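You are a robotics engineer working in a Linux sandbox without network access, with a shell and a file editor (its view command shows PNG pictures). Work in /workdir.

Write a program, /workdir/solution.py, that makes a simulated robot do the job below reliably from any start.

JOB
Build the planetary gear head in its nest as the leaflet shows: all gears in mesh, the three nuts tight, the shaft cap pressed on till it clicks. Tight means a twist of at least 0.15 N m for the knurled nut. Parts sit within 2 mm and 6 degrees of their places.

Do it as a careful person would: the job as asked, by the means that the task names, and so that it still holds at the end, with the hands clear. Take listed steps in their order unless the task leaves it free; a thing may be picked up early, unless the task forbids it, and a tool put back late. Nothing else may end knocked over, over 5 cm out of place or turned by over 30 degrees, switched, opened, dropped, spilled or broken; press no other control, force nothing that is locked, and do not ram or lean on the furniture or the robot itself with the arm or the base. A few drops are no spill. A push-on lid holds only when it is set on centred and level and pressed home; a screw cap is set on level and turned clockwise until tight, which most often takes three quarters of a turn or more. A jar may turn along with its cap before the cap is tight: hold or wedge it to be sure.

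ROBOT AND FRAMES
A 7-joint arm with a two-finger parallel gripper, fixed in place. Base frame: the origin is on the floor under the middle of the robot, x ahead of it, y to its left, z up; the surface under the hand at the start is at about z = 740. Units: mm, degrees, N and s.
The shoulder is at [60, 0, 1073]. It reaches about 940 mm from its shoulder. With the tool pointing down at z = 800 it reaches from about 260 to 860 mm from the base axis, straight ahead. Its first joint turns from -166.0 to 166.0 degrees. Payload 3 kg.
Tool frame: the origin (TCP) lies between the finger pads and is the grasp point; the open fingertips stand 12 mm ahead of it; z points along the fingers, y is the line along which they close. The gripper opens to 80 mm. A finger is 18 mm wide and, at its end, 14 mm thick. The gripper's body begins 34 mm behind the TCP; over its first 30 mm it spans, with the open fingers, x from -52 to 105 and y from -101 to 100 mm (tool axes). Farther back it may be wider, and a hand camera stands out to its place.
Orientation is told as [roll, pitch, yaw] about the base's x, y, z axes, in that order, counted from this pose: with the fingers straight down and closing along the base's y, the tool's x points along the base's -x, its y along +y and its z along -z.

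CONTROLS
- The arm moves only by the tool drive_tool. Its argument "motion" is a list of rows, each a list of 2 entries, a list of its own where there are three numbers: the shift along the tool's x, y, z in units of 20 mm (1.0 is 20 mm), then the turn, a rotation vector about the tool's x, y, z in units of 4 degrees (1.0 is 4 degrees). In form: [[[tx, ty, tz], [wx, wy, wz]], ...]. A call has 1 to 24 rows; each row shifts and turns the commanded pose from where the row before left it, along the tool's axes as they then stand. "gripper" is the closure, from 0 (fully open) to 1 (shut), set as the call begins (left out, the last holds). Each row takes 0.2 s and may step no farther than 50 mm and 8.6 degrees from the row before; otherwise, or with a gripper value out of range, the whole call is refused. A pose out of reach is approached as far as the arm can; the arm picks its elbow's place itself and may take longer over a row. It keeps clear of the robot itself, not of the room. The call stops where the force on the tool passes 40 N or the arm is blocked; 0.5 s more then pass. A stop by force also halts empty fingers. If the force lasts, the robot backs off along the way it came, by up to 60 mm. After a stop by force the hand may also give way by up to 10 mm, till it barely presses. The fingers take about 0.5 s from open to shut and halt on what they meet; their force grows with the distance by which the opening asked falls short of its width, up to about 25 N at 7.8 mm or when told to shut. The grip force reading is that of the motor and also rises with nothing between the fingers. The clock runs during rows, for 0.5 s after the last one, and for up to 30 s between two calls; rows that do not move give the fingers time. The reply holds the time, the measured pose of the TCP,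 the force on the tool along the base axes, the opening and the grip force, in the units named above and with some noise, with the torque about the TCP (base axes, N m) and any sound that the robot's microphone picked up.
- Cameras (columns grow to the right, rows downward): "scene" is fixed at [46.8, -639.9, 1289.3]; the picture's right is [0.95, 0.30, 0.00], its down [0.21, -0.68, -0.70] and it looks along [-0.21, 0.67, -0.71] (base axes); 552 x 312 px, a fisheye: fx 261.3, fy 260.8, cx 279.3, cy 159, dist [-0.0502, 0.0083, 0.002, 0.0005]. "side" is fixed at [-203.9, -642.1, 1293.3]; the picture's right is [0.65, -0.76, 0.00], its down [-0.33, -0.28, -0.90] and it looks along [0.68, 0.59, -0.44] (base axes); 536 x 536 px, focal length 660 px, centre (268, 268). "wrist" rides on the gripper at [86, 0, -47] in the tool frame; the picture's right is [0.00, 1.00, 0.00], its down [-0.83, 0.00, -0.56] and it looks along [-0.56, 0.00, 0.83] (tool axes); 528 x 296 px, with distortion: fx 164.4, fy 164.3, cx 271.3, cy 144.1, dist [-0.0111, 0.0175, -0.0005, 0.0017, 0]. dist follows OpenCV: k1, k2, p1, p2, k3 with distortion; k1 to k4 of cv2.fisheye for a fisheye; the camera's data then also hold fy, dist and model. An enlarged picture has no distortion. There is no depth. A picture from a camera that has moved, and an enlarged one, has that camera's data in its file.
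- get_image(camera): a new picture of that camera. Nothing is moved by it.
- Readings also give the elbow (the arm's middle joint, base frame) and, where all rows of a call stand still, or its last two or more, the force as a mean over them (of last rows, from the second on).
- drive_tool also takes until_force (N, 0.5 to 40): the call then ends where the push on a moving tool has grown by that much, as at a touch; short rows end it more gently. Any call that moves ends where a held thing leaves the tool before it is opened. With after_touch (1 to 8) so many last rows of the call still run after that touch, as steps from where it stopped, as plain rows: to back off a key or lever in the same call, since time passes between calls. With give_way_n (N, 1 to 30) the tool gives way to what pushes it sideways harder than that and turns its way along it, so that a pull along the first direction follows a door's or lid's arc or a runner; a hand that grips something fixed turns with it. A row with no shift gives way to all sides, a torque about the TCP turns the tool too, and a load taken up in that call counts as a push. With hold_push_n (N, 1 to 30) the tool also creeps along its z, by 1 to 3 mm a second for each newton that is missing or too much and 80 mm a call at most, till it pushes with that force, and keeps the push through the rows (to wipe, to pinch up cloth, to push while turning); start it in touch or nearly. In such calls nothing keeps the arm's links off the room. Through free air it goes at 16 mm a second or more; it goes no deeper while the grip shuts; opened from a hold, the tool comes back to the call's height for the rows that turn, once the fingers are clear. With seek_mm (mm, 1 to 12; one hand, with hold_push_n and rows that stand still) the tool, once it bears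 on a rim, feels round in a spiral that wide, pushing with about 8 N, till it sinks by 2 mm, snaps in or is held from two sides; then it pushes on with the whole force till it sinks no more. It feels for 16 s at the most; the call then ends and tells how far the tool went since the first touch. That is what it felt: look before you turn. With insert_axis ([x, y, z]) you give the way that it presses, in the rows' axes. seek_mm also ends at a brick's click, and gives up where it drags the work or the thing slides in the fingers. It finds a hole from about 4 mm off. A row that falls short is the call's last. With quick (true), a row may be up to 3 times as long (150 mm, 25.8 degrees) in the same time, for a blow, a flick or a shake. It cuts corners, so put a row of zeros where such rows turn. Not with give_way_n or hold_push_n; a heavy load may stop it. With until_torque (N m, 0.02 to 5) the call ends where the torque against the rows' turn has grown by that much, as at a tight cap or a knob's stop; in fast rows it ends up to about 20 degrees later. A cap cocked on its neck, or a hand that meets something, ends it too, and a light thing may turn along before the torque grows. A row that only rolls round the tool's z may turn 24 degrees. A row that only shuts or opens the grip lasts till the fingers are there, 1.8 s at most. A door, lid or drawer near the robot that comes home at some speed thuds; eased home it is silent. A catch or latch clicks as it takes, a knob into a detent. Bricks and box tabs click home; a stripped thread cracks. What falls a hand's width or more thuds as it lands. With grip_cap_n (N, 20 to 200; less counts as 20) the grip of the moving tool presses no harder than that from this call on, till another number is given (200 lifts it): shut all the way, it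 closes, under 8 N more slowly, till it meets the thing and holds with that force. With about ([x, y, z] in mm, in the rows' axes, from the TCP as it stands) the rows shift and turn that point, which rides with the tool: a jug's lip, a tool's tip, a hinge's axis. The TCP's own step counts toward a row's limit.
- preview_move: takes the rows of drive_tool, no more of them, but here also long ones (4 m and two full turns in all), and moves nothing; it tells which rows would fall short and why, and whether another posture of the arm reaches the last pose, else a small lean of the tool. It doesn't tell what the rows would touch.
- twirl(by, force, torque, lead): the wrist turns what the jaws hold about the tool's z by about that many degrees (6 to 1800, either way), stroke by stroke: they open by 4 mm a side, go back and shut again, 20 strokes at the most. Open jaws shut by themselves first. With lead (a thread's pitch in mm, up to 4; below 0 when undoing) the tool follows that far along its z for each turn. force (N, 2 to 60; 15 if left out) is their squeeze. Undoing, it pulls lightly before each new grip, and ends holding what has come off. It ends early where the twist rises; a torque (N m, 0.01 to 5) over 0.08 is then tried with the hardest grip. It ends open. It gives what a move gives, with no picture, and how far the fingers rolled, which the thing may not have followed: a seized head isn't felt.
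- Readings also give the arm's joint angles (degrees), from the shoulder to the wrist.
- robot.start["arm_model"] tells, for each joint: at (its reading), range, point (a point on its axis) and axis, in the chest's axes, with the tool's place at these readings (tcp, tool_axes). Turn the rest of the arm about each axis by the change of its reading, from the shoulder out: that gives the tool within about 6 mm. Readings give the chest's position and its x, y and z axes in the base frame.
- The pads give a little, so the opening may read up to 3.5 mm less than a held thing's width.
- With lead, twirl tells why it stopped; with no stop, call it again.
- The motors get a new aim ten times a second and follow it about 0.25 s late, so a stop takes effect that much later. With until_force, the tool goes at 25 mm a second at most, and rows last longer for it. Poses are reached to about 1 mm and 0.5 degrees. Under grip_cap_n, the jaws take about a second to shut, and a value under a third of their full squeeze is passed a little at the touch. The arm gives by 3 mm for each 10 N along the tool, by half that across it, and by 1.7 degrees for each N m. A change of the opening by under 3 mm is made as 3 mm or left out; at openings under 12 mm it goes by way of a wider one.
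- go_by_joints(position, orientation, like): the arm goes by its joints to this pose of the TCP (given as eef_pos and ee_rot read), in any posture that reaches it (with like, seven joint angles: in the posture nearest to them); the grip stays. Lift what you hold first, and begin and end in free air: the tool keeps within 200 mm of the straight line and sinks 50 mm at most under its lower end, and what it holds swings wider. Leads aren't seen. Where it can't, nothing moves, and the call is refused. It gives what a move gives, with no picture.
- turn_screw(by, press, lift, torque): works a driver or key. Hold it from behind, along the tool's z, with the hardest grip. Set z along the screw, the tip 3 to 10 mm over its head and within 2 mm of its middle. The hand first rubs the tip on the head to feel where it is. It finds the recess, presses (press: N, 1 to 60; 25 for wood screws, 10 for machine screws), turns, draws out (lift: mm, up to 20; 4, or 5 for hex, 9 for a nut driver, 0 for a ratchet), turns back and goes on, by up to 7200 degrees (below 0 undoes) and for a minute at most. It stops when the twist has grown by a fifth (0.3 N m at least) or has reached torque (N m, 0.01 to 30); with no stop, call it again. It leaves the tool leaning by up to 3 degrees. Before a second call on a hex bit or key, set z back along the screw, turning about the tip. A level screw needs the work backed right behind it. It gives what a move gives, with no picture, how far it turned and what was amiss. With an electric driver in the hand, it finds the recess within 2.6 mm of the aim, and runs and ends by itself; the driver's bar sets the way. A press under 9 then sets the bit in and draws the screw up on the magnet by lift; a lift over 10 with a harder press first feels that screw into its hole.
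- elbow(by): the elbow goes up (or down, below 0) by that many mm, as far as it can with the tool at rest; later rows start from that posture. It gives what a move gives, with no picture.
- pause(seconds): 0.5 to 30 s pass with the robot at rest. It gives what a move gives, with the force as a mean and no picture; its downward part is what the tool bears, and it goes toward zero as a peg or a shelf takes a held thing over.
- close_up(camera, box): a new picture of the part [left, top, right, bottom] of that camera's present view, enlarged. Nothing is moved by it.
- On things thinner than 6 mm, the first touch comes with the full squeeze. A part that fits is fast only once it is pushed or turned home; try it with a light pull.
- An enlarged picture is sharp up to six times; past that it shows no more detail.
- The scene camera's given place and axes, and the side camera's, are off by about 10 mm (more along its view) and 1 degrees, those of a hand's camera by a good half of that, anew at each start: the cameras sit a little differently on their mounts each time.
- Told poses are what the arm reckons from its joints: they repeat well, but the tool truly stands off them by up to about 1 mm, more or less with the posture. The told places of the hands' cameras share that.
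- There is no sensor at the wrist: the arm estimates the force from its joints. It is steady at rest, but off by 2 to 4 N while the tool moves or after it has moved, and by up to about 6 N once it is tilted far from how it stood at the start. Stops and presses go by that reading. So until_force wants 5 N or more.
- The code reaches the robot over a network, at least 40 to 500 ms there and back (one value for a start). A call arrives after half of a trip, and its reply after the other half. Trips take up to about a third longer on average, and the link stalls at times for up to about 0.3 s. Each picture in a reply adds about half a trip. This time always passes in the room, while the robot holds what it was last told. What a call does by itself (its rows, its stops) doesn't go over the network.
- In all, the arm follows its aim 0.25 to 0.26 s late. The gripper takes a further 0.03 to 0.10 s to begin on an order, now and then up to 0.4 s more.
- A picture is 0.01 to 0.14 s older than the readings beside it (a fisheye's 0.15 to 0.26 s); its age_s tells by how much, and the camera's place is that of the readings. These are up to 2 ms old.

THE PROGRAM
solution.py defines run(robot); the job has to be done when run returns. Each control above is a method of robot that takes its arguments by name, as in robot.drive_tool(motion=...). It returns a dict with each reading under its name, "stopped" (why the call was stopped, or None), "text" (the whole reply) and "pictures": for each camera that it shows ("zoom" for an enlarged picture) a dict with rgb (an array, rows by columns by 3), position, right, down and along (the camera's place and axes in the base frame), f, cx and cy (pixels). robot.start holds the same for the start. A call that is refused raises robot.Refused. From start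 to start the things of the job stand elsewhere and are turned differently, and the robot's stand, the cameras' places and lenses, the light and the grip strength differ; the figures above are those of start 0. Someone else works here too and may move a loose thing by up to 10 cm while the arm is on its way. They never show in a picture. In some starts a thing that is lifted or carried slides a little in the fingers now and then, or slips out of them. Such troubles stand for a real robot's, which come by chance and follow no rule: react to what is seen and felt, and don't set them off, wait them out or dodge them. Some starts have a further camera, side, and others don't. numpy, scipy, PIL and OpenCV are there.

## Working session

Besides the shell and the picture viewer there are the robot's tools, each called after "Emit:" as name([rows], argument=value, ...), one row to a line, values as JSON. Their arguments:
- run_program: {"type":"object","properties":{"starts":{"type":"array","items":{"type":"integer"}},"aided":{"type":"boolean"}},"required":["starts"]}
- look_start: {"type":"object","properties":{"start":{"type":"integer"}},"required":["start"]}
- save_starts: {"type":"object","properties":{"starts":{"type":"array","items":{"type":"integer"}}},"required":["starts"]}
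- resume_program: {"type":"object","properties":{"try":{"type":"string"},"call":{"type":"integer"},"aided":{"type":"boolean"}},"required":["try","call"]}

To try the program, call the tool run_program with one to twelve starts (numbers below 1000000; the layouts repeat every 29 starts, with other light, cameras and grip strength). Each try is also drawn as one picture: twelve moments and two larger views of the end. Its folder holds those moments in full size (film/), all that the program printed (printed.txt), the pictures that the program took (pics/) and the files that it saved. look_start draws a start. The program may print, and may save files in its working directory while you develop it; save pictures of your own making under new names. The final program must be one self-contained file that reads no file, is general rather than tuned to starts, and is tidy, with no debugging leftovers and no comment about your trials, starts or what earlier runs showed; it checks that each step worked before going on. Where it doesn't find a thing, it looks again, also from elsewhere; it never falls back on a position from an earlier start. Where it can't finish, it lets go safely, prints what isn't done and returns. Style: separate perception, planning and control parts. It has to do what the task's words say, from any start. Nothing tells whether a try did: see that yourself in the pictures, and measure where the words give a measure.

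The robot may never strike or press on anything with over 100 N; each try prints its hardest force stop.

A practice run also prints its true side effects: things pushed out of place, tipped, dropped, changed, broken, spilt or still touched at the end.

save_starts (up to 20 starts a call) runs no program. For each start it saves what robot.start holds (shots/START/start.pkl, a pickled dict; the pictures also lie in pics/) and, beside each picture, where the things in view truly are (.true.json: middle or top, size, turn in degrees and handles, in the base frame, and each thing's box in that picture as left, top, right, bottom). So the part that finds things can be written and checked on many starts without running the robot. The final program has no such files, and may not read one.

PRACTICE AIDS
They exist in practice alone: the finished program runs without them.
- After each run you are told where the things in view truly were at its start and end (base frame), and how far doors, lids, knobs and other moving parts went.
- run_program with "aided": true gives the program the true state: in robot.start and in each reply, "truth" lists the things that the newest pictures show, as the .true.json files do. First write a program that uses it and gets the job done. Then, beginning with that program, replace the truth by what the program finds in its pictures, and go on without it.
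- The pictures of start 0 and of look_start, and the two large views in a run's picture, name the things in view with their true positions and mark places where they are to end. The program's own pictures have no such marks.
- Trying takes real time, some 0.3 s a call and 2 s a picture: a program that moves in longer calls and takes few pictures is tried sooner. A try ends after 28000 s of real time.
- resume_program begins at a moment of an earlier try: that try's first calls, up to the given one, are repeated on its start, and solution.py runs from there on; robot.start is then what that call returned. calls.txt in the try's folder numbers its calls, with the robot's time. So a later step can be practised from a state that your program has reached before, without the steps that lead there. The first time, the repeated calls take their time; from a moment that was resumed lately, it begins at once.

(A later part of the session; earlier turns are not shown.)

View /workdir/view/a.png

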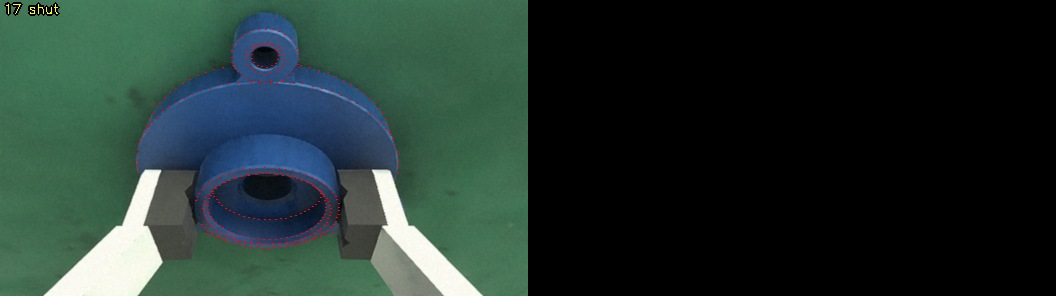

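```bash
cd /workdir; ls; wc -l src/*.py exp/*.py tools/*.py; cat src/00_head.py src/10_shapes.py
```

```text
exp
pics
runs
shots
solution.py
src
start0
tools
view
  100 src/00_head.py
  126 src/10_shapes.py
  270 src/20_view.py
   48 src/30_camera.py
   76 src/40_plan.py
  103 src/50_arm.py
  124 exp/e1.py
    7 exp/e2.py
   13 exp/e3.py
   35 exp/harness.py
   46 tools/base.py
   10 tools/build.py
   42 tools/cal0.py
   23 tools/dev.py
   11 tools/m2.py
   41 tools/m3.py
   18 tools/m4.py
   12 tools/m5.py
   48 tools/meas.py
   13 tools/mont.py
   11 tools/overview.py
   15 tools/parts0.py
   42 tools/parts1.py
   12 tools/pix.py
    8 tools/reach.py
   13 tools/sheet.py
   10 tools/showlog.py
   20 tools/t1.py
   16 tools/truths.py
 1313 total
"""Builds the planetary gear head in its nest, in the order of the leaflet.

The file has five parts: geometry, the shapes of the parts, perception, planning and control;
the job at its end ties them together. Units are mm, degrees and N. Poses are 4 x 4 matrices.
"""
from dataclasses import dataclass, field

import cv2
import numpy as np
from scipy import ndimage
from scipy.optimize import least_squares
from scipy.spatial.transform import Rotation


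class Trouble(Exception):
    """A step did not work out; the text says what is amiss."""


# ======================================================================================
# Geometry
# ======================================================================================

TOOL_DOWN = np.diag([-1.0, 1.0, -1.0])
UP = np.array([0.0, 0.0, 1.0])


def rotation(vector):
    """The matrix of a rotation vector in degrees."""
    return cv2.Rodrigues(np.radians(np.asarray(vector, float)))[0]


def rotation_vector(matrix):
    return Rotation.from_matrix(matrix).as_rotvec(degrees=True)


def pose(position=(0, 0, 0), axes=np.eye(3)):
    result = np.eye(4)
    result[:3, :3], result[:3, 3] = axes, position
    return result


def upright(position, yaw=0.0):
    return pose(position, rotation([0, 0, yaw]))


def tool_pose(position, heading, lean=0.0):
    """The tool with its camera looking along `heading`, the fingers leaning that way by `lean`."""
    return pose(position, rotation([0, 0, heading]) @ rotation([0, -lean, 0]) @ TOOL_DOWN)


def inverse(frame):
    return pose(-frame[:3, :3].T @ frame[:3, 3], frame[:3, :3].T)


def transform(frame, points):
    return np.asarray(points, float) @ frame[:3, :3].T + frame[:3, 3]


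def shifted(frame, shift):
    return pose(frame[:3, 3] + shift, frame[:3, :3])


def raised(frame, height):
    return shifted(frame, height * UP)


def bearing_of(vector):
    return float(np.degrees(np.arctan2(vector[1], vector[0])))


def direction(angle):
    """The level unit vectors at these angles from the x axis."""
    angle = np.radians(angle)
    return np.stack([np.cos(angle), np.sin(angle), np.zeros_like(angle)], -1)


def yaw_of(frame):
    return bearing_of(frame[:3, 0])


def heading_of(tool):
    return bearing_of(tool[:3, 1]) - 90


def tilt_of(frame):
    """The angle between a frame's z axis and the upward vertical."""
    return float(np.degrees(np.arccos(np.clip(frame[2, 2], -1, 1))))


def wrap(angle, period=360.0):
    return (angle + period / 2) % period - period / 2


def level_distance(a, b):
    return float(np.hypot(a[0] - b[0], a[1] - b[1]))


def unit(vectors):
    return vectors / np.maximum(np.linalg.norm(vectors, axis=-1, keepdims=True), 1e-9)


# ======================================================================================
# The shapes of the parts (each in its own frame: z along its axis, zero at its foot)
# ======================================================================================

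STUD_CIRCLE, STUD_TOP = 44.5, 72.5
PIN_CIRCLE = 20.25
NEST_TOP = 34.0
PLANET_TEETH, SUN_TEETH, RING_TEETH = 15, 12, 42


@dataclass
class Shape:
    name: str
    rims: list                                  # circular edges: x, y, z, radius
    solids: list                                # tubes: x, y, bottom, top, bore radius, radius
    shafts: list = field(default_factory=list)  # cylinders seen in outline: x, y, bottom, top, radius
    lines: list = field(default_factory=list)   # straight edges: two points each
    period: float = 0.0                         # it looks the same after this turn; 0 if round

    @property
    def radius(self):
        return max(np.hypot(s[0], s[1]) + s[5] for s in self.solids)

    @property
    def height(self):
        return max(s[3] for s in self.solids)


def centred(*rows):
    return [(0.0, 0.0, *row) for row in rows]


def around(circle, *rows, count=3, phase=0.0):
    """The rows repeated at even steps round a circle."""
    places = circle * direction(phase + np.arange(count) * 360 / count)
    return [(x, y, *row) for x, y, _ in places for row in rows]


def tooth_lines(count, edges, phase=0.0):
    """Edges, given as pairs of (radius, sideways, z), repeated for every tooth."""
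    return [tuple(rotation([0, 0, phase + k * 360 / count]) @ np.array(end) for end in edge)
            for k in range(count) for edge in edges]


def nest_shape():
    pins = [dict(phase=side * 13.8) for side in (-1, 1)]
    return Shape(
        "nest",
        rims=(around(83.44, (6.9, 4.0), count=4, phase=45) + centred((33.0, 56.0), (32.6, 6.3))
              + [rim for pin in pins for rim in around(45.77, (39.4, 3.0), **pin)]),
        solids=(centred((6, NEST_TOP, 6.3, 56), (0, 6, 0, 67))
                + around(72, (0, 6, 0, 23), count=4, phase=45)
                + [solid for pin in pins for solid in around(45.77, (34, 39.4, 0, 3), **pin)]),
        period=360)


def flange_shape(name, studs):
    lug_rims = [(7.7, 7.5)] + ([(STUD_TOP, 1.5)] if studs else [(8.0, 4.3), (7.0, 3.1)])
    return Shape(
        name,
        rims=(centred((7.7, 38), (0.5, 38), (18, 19.5), (18, 17.2), (17, 16.2), (11, 16.2))
              + around(STUD_CIRCLE, *lug_rims)),
        solids=(centred((0, 8, 7.5, 38), (8, 17.6, 16.2, 20))
                + around(STUD_CIRCLE, (0, 8, 0 if studs else 3.1, 7.5))
                + (around(STUD_CIRCLE, (8, STUD_TOP, 0, 3)) if studs else [])),
        shafts=around(STUD_CIRCLE, (12, 68, 2.9)) if studs else [],
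        period=120)


def ring_shape(name, height):
    return Shape(
        name,
        rims=(centred((height - 0.3, 38), (0.5, 38), (height, 33.4))
              + around(STUD_CIRCLE, (height - 0.3, 7.5), (height, 4.3), (height - 1, 3.1))),
        solids=centred((0, height, 33.4, 38), (0, height - 2, 31, 34)) + around(STUD_CIRCLE, (0, height, 3.1, 7.5)),
        period=120)


def carrier_shape(name, plate, foot_radius, shaft):
    return Shape(
        name,
        rims=(centred((plate - 0.3, 27.5), (plate - 4.7, 27.5))
              + around(PIN_CIRCLE, (plate + 11.7, 1.8), (plate + 10.5, 2.95))),
        solids=(centred((plate - 5, plate, 0, 27.5), (0, plate - 5, 0, foot_radius))
                + around(PIN_CIRCLE, (plate, plate + 10.5, 0, 2.95), (plate, plate + 11.7, 0, 1.8))),
        shafts=around(PIN_CIRCLE, (plate + 1, plate + 10, 2.95)) + (centred((1, plate - 6, 6)) if shaft else []),
        period=120)


def planet_shape(name):
    return Shape(
        name,
        rims=centred((12, 9.35), (12, 3.9), (11.2, 3.05), (0.8, 3.05)),
        solids=centred((0, 11.2, 3.05, 9.35), (11.2, 12, 3.9, 9.35), (2, 10, 9, 11.5)),
        period=360 / PLANET_TEETH)


NEST = nest_shape()
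OUTPUT_FLANGE = flange_shape("output flange", studs=True)
INPUT_FLANGE = flange_shape("input flange", studs=False)
TALL_RING = ring_shape("tall ring gear", 31.0)
SHORT_RING = ring_shape("short ring gear", 19.0)
OUTPUT_CARRIER = carrier_shape("output carrier", 52.3, 6.0, shaft=True)
STAGE_CARRIER = carrier_shape("stage carrier", 17.6, 10.5, shaft=False)
STEEL_PLANET = planet_shape("steel planet gear")
NYLON_PLANET = planet_shape("nylon planet gear")
BEARING = Shape("bearing",
                rims=centred((9.8, 13.05), (9.8, 8.2), (9.1, 16), (9.1, 6), (0.9, 6), (0.9, 16)),
                solids=centred((0, 9.1, 6, 16), (9.1, 9.8, 7, 15)))
PINION = Shape("input pinion",
               rims=centred((47.2, 4.55), (46, 5.8), (12, 5.8)),
               solids=centred((0, 11, 0, 10.5), (11, 46, 0, 5.8), (46, 47.2, 0, 4.55)),
               shafts=centred((13, 45, 5.8)))
NUT = Shape("knurled nut",
            rims=centred((16, 9.25), (15.8, 3.1)),
            solids=centred((0, 6, 3, 6.5), (6, 15, 3, 10), (15, 16, 3.1, 9.25)),
            shafts=centred((7.5, 14.5, 9.9)))
CAP = Shape("shaft cap",
            rims=centred((13.7, 7.26), (12.45, 8.54), (0, 8.54)),
            solids=centred((0, 12.45, 0, 8.54), (12.45, 13.7, 0, 7.26)),
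            shafts=centred((1, 11.5, 8.54)))
HOLDER = Shape("holder",
               rims=centred((52.2, 14.5), (52.2, 7.4), (51.1, 6.3)),
               solids=centred((0, 52.2, 6.3, 14.5), (0, 6, 0, 37)),
               shafts=centred((8, 51, 14.5)))
```

```bash
cd /workdir; cat src/20_view.py src/30_camera.py
```

```text
# ======================================================================================
# Perception: pictures, and the fitting of shapes to their edges
# ======================================================================================

FINGERTIP = 12.0


def hand_boxes(opening):
    """The hand as boxes in the tool frame: x, y and z ranges."""
    inner = opening / 2
    fingers = [((-9.5, 9.5), (inner, inner + 14), (-10, FINGERTIP)),
               ((-10.5, 10.5), (inner + 7, inner + 20), (-20, -8)),
               ((-11, 11), (inner + 10, inner + 27), (-34, -18))]
    mirrored = [(x, (-y[1], -y[0]), z) for x, y, z in fingers]
    return fingers + mirrored + [((-19, 19), (-102, 102), (-50, -34)),
                                 ((-24, 24), (-104, 104), (-75, -50)),
                                 ((-32, 32), (-104, 104), (-130, -75)),
                                 ((-53, -24), (-22, 22), (-110, -56)),
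                                 ((66, 108), (-17, 17), (-80, -34)),
                                 ((24, 90), (-8, 8), (-115, -62))]


class View:
    """A picture of the wrist camera. `mount` corrects the told camera: a shift and a turn."""

    def __init__(self, picture, tool, opening, mount):
        self.rgb = picture["rgb"]
        self.tool, self.opening = tool, opening
        self.focal = np.array([picture["f"], picture.get("fy", picture["f"])])
        self.centre = np.array([picture["cx"], picture["cy"]]) - 0.5
        self.lens = picture.get("dist")
        left, _, right = np.linalg.svd(np.array([picture[k] for k in ("right", "down", "along")]).T)
        self.told = pose(picture["position"], left @ right)
        self.tone = cv2.GaussianBlur(np.sqrt(self.rgb.astype(np.float32) * 255 + 1000), (0, 0), 0.8)
        self.set_mount(mount)

    def set_mount(self, mount):
        self.camera = self.told @ pose(mount[:3], rotation(mount[3:]))
        self.eye = self.camera[:3, 3]

    def project(self, points):
        local = (points - self.eye) @ self.camera[:3, :3]
        flat = local[..., :2] / np.maximum(local[..., 2:], 1.0)
        if self.lens is not None:
            square = np.minimum((flat ** 2).sum(-1, keepdims=True), 4.0)
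            flat = flat * (1 + self.lens[0] * square + self.lens[1] * square ** 2)
        return self.centre + self.focal * flat

    def scale_at(self, point):
        """Pixels per mm at that point."""
        return self.focal[0] / np.linalg.norm(point - self.eye)

    def contains(self, pixels, margin=1):
        height, width = self.rgb.shape[:2]
        return np.all((pixels >= margin) & (pixels <= np.array([width, height]) - 1 - margin), -1)

    def sample(self, image, pixels):
        grid = pixels.reshape(-1, pixels.shape[-2], 2).astype(np.float32)
        values = cv2.remap(image, grid, None, cv2.INTER_LINEAR, borderMode=cv2.BORDER_REPLICATE)
        return values.reshape(pixels.shape[:-1] + image.shape[2:])

    def behind_fingers(self, points, margin=0.6):
        to_tool = inverse(self.tool)
        eye = transform(to_tool, self.eye)
        ray = transform(to_tool, points) - eye
        ray = np.where(np.abs(ray) < 1e-6, 1e-6, ray)
        hidden = np.zeros(points.shape[:-1], bool)
        for box in hand_boxes(self.opening)[:7]:
            low, high = np.array(box).T + [[-margin], [margin]]
            first, second = (low - eye) / ray, (high - eye) / ray
            enters, leaves = np.minimum(first, second).max(-1), np.maximum(first, second).min(-1)
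            hidden |= (enters < leaves) & (enters < 1) & (leaves > 0)
        return hidden

    def shows(self, points):
        return self.contains(self.project(points)) & ~self.behind_fingers(points)


RAY_STEPS = np.concatenate([np.arange(0.4, 4, 0.4), np.arange(4, 20, 1.2), np.arange(20, 110, 3.0)])


def behind_solids(solids, points, eye, slack=0.35):
    """Which points the solids hide from the eye; all in the solids' frame."""
    rays = points[:, None] + unit(eye - points)[:, None] * RAY_STEPS[:, None]
    hidden = np.zeros(len(points), bool)
    for x, y, bottom, top, bore, radius in solids:
        out = np.hypot(rays[..., 0] - x, rays[..., 1] - y)
        inside = (rays[..., 2] > bottom + slack) & (rays[..., 2] < top - slack) & (out < radius - slack)
        hidden |= (inside & (out > bore + slack if bore else True)).any(1)
    return hidden


def outline(shape, frame, view, blockers=()):
    """Points on the edges of the shape that the view can see, and the edges' directions there."""
    eye = transform(inverse(frame), view.eye)
    points, tangents = [], []
    for x, y, z, radius in shape.rims:
        count = int(np.clip(8 + 3.2 * radius, 14, 96))
        angles = (np.arange(count) + 0.5) * 360 / count
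        points.append([x, y, z] + radius * direction(angles))
        tangents.append(direction(angles + 90))
    lines = list(shape.lines)
    for x, y, bottom, top, radius in shape.shafts:
        towards = np.array([eye[0] - x, eye[1] - y])
        if np.linalg.norm(towards) > 2 * radius:
            spread = np.degrees(np.arccos(radius / np.linalg.norm(towards)))
            for side in (-1, 1):
                foot = [x, y, 0] + radius * direction(bearing_of(towards) + side * spread)
                lines.append((foot + bottom * UP, foot + top * UP))
    for start, end in lines:
        count = int(np.clip(np.linalg.norm(end - start) / 1.2, 2, 16))
        points.append(start + ((np.arange(count) + 0.5) / count)[:, None] * (end - start))
        tangents.append(np.tile(unit(end - start), (count, 1)))
    points, tangents = np.concatenate(points), np.concatenate(tangents)
    world = transform(frame, points)
    keep = view.shows(world) & ~behind_solids(shape.solids, points, eye)
    for other in blockers:
        to_other = inverse(other.frame)
        keep &= ~behind_solids(other.shape.solids, transform(to_other, world), transform(to_other, view.eye))
    return points[keep], tangents[keep]


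def edge_normals(view, frame, points, tangents):
    """Where the points lie in the picture, and the directions across their edges."""
    pixels = view.project(transform(frame, points))
    along = unit(view.project(transform(frame, points + 0.1 * tangents)) - pixels)
    return pixels, along[..., ::-1] * [1, -1]


def find_edges(view, pixels, normals, reach):
    """The offset along each normal of the best edge within reach, and that edge's strength."""
    steps = np.arange(-reach - 1.5, reach + 1.51, 0.5)
    profile = view.sample(view.tone, pixels[:, None] + steps[:, None] * normals[:, None])
    slope, steps = np.linalg.norm(profile[:, 2:] - profile[:, :-2], axis=-1), steps[1:-1]
    before, middle, after = slope[:, :-2], slope[:, 1:-1], slope[:, 2:]
    peaks = (middle >= before) & (middle > after)
    merit = np.sqrt(middle) * peaks * np.exp(-0.5 * (steps[1:-1] / reach) ** 2)
    best = (np.arange(len(pixels)), merit.argmax(1))
    curve = np.minimum(before[best] - 2 * middle[best] + after[best], -1e-6)
    offset = steps[1:-1][best[1]] + 0.25 * (before[best] - after[best]) / curve
    found = merit[best] > 0
    return np.where(found, offset, 0), middle[best] * found


def edge_weight(strength):
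    return np.clip((strength - 2.0) / 8.0, 0, 1)


def edge_field(view, blur):
    """For each pixel, how clearly an edge passes near it and how that edge runs."""
    slope_x, slope_y = (cv2.Sobel(view.tone, cv2.CV_32F, *order, scale=1 / 8) for order in ((1, 0), (0, 1)))
    xx, yy, xy = (slope_x ** 2).sum(2), (slope_y ** 2).sum(2), (slope_x * slope_y).sum(2)
    field_ = np.dstack([xx - yy, 2 * xy]) / (xx + yy + 30.0)[..., None]
    return cv2.GaussianBlur(field_, (0, 0), blur)


def search(shape, guesses, view, shifts, blur_mm, blockers=()):
    """Tries every guessed pose at every shift. Gives (score, pose) for each guess, best first."""
    edges = edge_field(view, max(0.6, blur_mm * view.scale_at(guesses[0][:3, 3])))
    results = []
    for guess in guesses:
        points, tangents = outline(shape, guess, view, blockers)
        if len(points) < 12:
            continue
        normals = edge_normals(view, guess, points, tangents)[1]
        wanted = np.stack([normals[:, 0] ** 2 - normals[:, 1] ** 2, 2 * normals.prod(1)], -1)
        pixels = view.project(transform(guess, points) + shifts[:, None])
        scores = ((view.sample(edges, pixels) * wanted).sum(-1) * view.contains(pixels)).mean(1)
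        results.append((float(scores.max()), shifted(guess, shifts[scores.argmax()])))
    return sorted(results, key=lambda result: -result[0])


def shift_grid(reach, step, first=(1, 0, 0), second=(0, 1, 0)):
    steps = np.arange(-round(reach / step), round(reach / step) + 1) * step
    a, b = (grid.ravel() for grid in np.meshgrid(steps, steps))
    keep = np.hypot(a, b) <= reach + step / 2
    return a[keep, None] * np.array(first, float) + b[keep, None] * np.array(second, float)


def match_edges(shape, frame, view, reach_mm, blockers=()):
    """Pairs the shape's visible edge points with edges of the picture."""
    points, tangents = outline(shape, frame, view, blockers)
    if not len(points):
        return points, np.zeros((0, 2)), np.zeros((0, 2)), np.zeros(0)
    pixels, normals = edge_normals(view, frame, points, tangents)
    offset, strength = find_edges(view, pixels, normals, max(1.2, reach_mm * view.scale_at(frame[:3, 3])))
    return points, pixels + offset[:, None] * normals, normals, edge_weight(strength)


def edge_errors(frame, view, match):
    points, targets, normals, _ = match
    return ((view.project(transform(frame, points)) - targets) * normals).sum(1)


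def agreement(shape, frame, views, blockers=()):
    """The share of the shape's visible edge points that lie on an edge of the pictures."""
    hits = []
    for view in views:
        match = match_edges(shape, frame, view, 0.3, blockers)
        allowed = max(0.8, 0.22 * view.scale_at(frame[:3, 3]))
        hits.append(match[3] * (np.abs(edge_errors(frame, view, match)) < allowed))
    hits = np.concatenate(hits)
    return float(hits.sum() / max(len(hits), 25))


def refine(shape, frame, views, freedom, axes=np.eye(3), blockers=(), reaches=(1.2, 0.7, 0.4, 0.3, 0.3)):
    """Moves a pose onto the edges in the views. `freedom` tells how far it is expected to be off:
    three shifts and three turns along `axes`, about the middle of the shape's top."""
    freedom = np.maximum(np.asarray(freedom, float), 1e-6)
    pivot = pose(transform(frame, [0, 0, shape.height]), axes)
    rest = inverse(pivot) @ frame

    def moved(change):
        return pivot @ pose(change[:3], rotation(change[3:])) @ rest

    change = np.zeros(6)
    for reach in reaches:
        matches = [match_edges(shape, moved(change), view, reach, blockers) for view in views]
        weight = np.concatenate([match[3] for match in matches])
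        scale = np.concatenate([np.full(len(match[3]), view.scale_at(pivot[:3, 3]))
                                for view, match in zip(views, matches)])
        spread = np.maximum(0.35 * reach, 0.4 / scale)

        def errors(change):
            frame = moved(change)
            return np.concatenate([edge_errors(frame, *pair) for pair in zip(views, matches)]) / scale

        now = errors(change)
        slopes = np.stack([(errors(change + 0.01 * step) - now) / 0.01 for step in np.eye(6)], 1)
        step = np.zeros(6)
        for _ in range(6):
            trust = weight / (1 + ((now + slopes @ step) / spread) ** 2) / 0.5 ** 2
            step = -np.linalg.solve(slopes.T * trust @ slopes + np.diag(freedom ** -2),
                                    slopes.T @ (trust * now) + change / freedom ** 2)
        change = change + step
    return moved(change)


def calibrate(views, nest, mount):
    """Finds the camera's true mount and the nest's place together, from views of the nest.
    The nest's height is taken as given."""
    def nest_at(values):
        return upright([values[6], values[7], nest[2, 3]], values[8])

    values = np.concatenate([mount, nest[:2, 3], [yaw_of(nest)]])
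    spread = 3.0
    for round_ in range(5):
        matches = []
        for view in views:
            view.set_mount(values[:6])
            seen = nest_at(values)
            if round_ < 2:
                seen = search(NEST, [seen], view, shift_grid(14 if round_ == 0 else 4, 1.0), 0.8)[0][1]
                seen = refine(NEST, seen, [view], [3, 3, 6, 1, 1, 2], reaches=(2.5, 2, 1.5, 1, 0.7))
            matches.append(match_edges(NEST, seen, view, 0.8 if round_ < 3 else 0.5))

        def errors(values):
            parts = [values[:3] / 20, values[3:6] / 2]
            for view, match in zip(views, matches):
                view.set_mount(values[:6])
                parts.append(edge_errors(nest_at(values), view, match) * match[3])
            return np.concatenate(parts)

        values = least_squares(errors, values, loss="soft_l1", f_scale=spread, max_nfev=12).x
        spread = max(0.3, spread / 3)
    for view in views:
        view.set_mount(values[:6])
    return values[:6], nest_at(values)



@dataclass(eq=False)
class Thing:
    shape: Shape
    frame: np.ndarray

    @property
    def position(self):
        return self.frame[:3, 3]


def hull_points(shape, frame, margin=0.0):
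    """Points round the foot and the top of a shape."""
    ring = (shape.radius + margin) * direction(np.arange(0, 360, 30))
    return transform(frame, np.concatenate([ring, ring + shape.height * UP]))


class Camera:
    """Takes the pictures of the wrist camera."""
    SHARPEST = 6.0

    def __init__(self, robot, arm):
        self.robot, self.arm = robot, arm
        self.mount = np.zeros(6)
        self.model = self.whole()
        self.on_tool = inverse(arm.tool) @ self.model.told

    def view_of(self, picture):
        return View(picture, self.arm.tool, self.arm.opening, self.mount)

    def whole(self):
        return self.view_of(self.robot.get_image(camera="wrist")["pictures"]["wrist"])

    def part(self, box):
        reply = self.robot.close_up(camera="wrist", box=[float(side) for side in box])
        return self.view_of(reply["pictures"]["zoom"])

    def framing(self, points):
        """An enlarged picture that just holds the points."""
        self.model.told = self.arm.tool @ self.on_tool
        self.model.set_mount(self.mount)
        size = np.array(self.model.rgb.shape[1::-1], float)
        pixels = np.clip(self.model.project(points), 0, size)
        low, high = pixels.min(0), pixels.max(0)
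        half = size / 2 * np.clip(((high - low) / size).max(), 1 / self.SHARPEST, 0.9)
        middle = np.clip((low + high) / 2, half, size - half)
        return self.part([*(middle - half), *(middle + half)])
```

```bash
cd /workdir; cat src/40_plan.py src/50_arm.py
```

```text
# ======================================================================================
# Planning: reach, clearance, ways and grasps
# ======================================================================================

SHOULDER = np.array([60.0, 0.0, 1073.0])
WRIST_BEHIND, WRIST_ASIDE = 207.0, 88.0
WRIST_NEAREST, WRIST_EASY, WRIST_FARTHEST = 224.0, 706.0, 717.0
HEADING_MIDDLE, HEADING_SPAN = 45.0, 150.0


def azimuth_of(point):
    return bearing_of(point - SHOULDER)


def wrist_distance(tool):
    """How far the arm must stretch from the shoulder to the wrist for this pose."""
    axis = tool[:3, 2]
    behind = tool[:3, 3] - WRIST_BEHIND * axis
    outward = direction(azimuth_of(behind))
    return float(np.linalg.norm(behind - WRIST_ASIDE * unit(outward - (outward @ axis) * axis) - SHOULDER))


def split_pose(tool):
    """A tool pose as its heading, counted from the arm's azimuth, and the tilt laid over that."""
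    across = np.cross(-UP, tool[:3, 2])
    tilt = unit(across) * np.degrees(np.arctan2(np.linalg.norm(across), -tool[2, 2]))
    heading = heading_of(pose(axes=rotation(-tilt) @ tool[:3, :3]))
    return HEADING_MIDDLE + wrap(heading - azimuth_of(tool[:3, 3]) - HEADING_MIDDLE), tilt


def wrist_turn(tool):
    """How far the last joint stands from the middle of its range."""
    return abs(split_pose(tool)[0] - HEADING_MIDDLE)


def hand_points(opening):
    """Points on the hand and the wrist, in the tool frame; the fingers' points come first."""
    def surface(box, step):
        ticks = [np.linspace(low, high, int(np.ceil((high - low) / step)) + 1) for low, high in box]
        grid = np.stack(np.meshgrid(*ticks), -1).reshape(-1, 3)
        sides = (grid == np.array(box)[:, 0]) | (grid == np.array(box)[:, 1])
        return grid[(sides.sum(1) >= 2) | (grid[:, 2] == box[2][1])]

    boxes = hand_boxes(opening)
    fingers = np.concatenate([surface(box, 5) for box in boxes[:6]])
    body = np.concatenate([surface(box, 7) for box in boxes[6:7] + boxes[9:]]
                          + [surface(box, 14) for box in boxes[7:9] + [((-55, 55), (-55, 55), (-290, -130))]])
    return fingers, body


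def columns_of(things):
    """The things as upright columns: x, y, top, radius."""
    columns = []
    for thing in things:
        slope = np.sin(np.radians(tilt_of(thing.frame)))
        for x, y, bottom, top, _, radius in thing.shape.solids:
            for z in np.linspace(top, bottom, 1 + int(slope * (top - bottom) / 4)):
                middle = transform(thing.frame, [x, y, z])
                columns.append((middle[0], middle[1], middle[2] + slope * radius, radius))
    return np.array(columns).reshape(-1, 4)


def gap_to_columns(points, columns):
    """The least distance between the points and the columns."""
    if len(columns):
        points = points[points[:, 2] < columns[:, 2].max() + 30]
    if not len(points) or not len(columns):
        return 30.0
    low, high = points[:, :2].min(0) - 30, points[:, :2].max(0) + 30
    columns = columns[np.all((columns[:, :2] + columns[:, 3:] > low) & (columns[:, :2] - columns[:, 3:] < high), 1)]
    aside = np.hypot(points[:, :1] - columns[:, 0], points[:, 1:2] - columns[:, 1]) - columns[:, 3]
    above = points[:, 2:] - columns[:, 2]
    gaps = np.where((aside > 0) & (above > 0), np.hypot(aside, above), np.maximum(aside, above))
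    return float(gaps.min(initial=30.0))


# ======================================================================================
# Control: the arm and its hand
# ======================================================================================

ROW_SHIFT, ROW_TURN, ROWS_PER_CALL = 20.0, 4.0, 24
FULL_OPENING = 80.0
WIDTH_GIVE = 3.5
GIVE_PER_NEWTON = 0.3


def line(start, end, step, turn=8.0):
    """Poses at even steps on the straight way to `end`."""
    swing = rotation_vector(start[:3, :3].T @ end[:3, :3])
    shift = end[:3, 3] - start[:3, 3]
    count = int(np.ceil(max(1, np.linalg.norm(shift) / step, np.linalg.norm(swing) / turn)))
    return [pose(start[:3, 3] + shift * share, start[:3, :3] @ rotation(swing * share))
            for share in np.arange(1, count + 1) / count]


class Arm:
    """Drives the hand. `tool` is its measured pose, `goal` the pose that it was last told."""

    def __init__(self, robot):
        self.robot = robot
        self.read(robot.start)
        self.goal = self.tool

    def read(self, reply):
        axes = Rotation.from_euler("xyz", reply["ee_rot"], degrees=True).as_matrix() @ TOOL_DOWN
        self.tool = pose(reply["eef_pos"], axes)
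        self.opening = reply["grip_width"]
        self.force = np.array(reply.get("mean force", reply["force"]))
        self.joints = np.array(reply["joint angles"])
        self.stopped = reply["stopped"]
        self.text = reply["text"]

    def drive(self, poses, **options):
        """Goes through the poses, a row for each. Tells whether it got to the end."""
        for first in range(0, len(poses), ROWS_PER_CALL):
            rows = []
            for target in poses[first:first + ROWS_PER_CALL]:
                step = inverse(self.goal) @ target
                rows.append([(step[:3, 3] / ROW_SHIFT).tolist(), (rotation_vector(step[:3, :3]) / ROW_TURN).tolist()])
                self.goal = target
            self.read(self.robot.drive_tool(motion=rows, **options))
            miss = inverse(self.goal) @ self.tool
            astray = np.linalg.norm(miss[:3, 3]) > 12 or tilt_of(miss) > 3 or abs(yaw_of(miss)) > 3
            if self.stopped or astray:
                self.goal = self.tool
                return False
        return True

    def follow(self, poses, **options):
        """Goes through free air and comes to rest. Tells whether it got there."""
        end = poses[-1]
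        for _ in range(2):
            if not self.drive(poses + [end], **options):
                return False
            miss = inverse(end) @ self.tool
            if np.linalg.norm(miss[:3, 3]) < 2.0 and np.linalg.norm(rotation_vector(miss[:3, :3])) < 0.7:
                break
            self.goal = self.tool
            poses = line(self.goal, end, 5.0)
        return True

    def move(self, target, step=15.0, **options):
        return self.follow(line(self.goal, target, step), **options)

    def press(self, force, seconds):
        """Pushes along the fingers; the hand has to be in touch already."""
        start = self.goal
        self.read(self.robot.drive_tool(motion=[[[0, 0, 0], [0, 0, 0]]] * int(seconds * 5), hold_push_n=force))
        depth = (self.tool[:3, 3] - start[:3, 3]) @ start[:3, 2] + GIVE_PER_NEWTON * max(self.force[2], 0)
        self.goal = self.tool if self.stopped else shifted(start, depth * start[:3, 2])

    def settle(self, target, tip=(0, 0, 0), tolerance=0.3):
        """Brings a point of the tool onto its place. The joints stick, so that tiny corrections do
        nothing: the hand goes a little away and comes back, until it has landed well."""
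        for attempt in range(7):
            error = transform(self.tool, tip) - transform(target, tip)
            if np.hypot(*error[:2]) < tolerance + 0.03 * attempt and abs(error[2]) < 0.6:
                return
            if attempt:
                self.goal = shifted(self.goal, 0.5 * (self.tool[:3, 3] - self.goal[:3, 3]))
            away = shifted(target, [2.5, 2.5, 3.0])
            self.drive(line(self.goal, away, 10) + [away] + line(away, target, 1.7) + [target])

    def feel(self, target, force=6.0, step=1.5):
        """Goes slowly towards the target. Tells whether it met something on the way."""
        end = target[:3, 3]
        way = unit(end - self.goal[:3, 3])
        if self.drive(line(self.goal, target, step), until_force=force):
            return False
        self.goal = shifted(target, way * ((self.tool[:3, 3] - end) @ way))
        return True

    def open_to(self, opening):
        self.drive([self.goal], gripper=float(np.clip(1 - opening / FULL_OPENING, 0, 1)))

    def shut(self):
        self.drive([self.goal], gripper=1.0)
```

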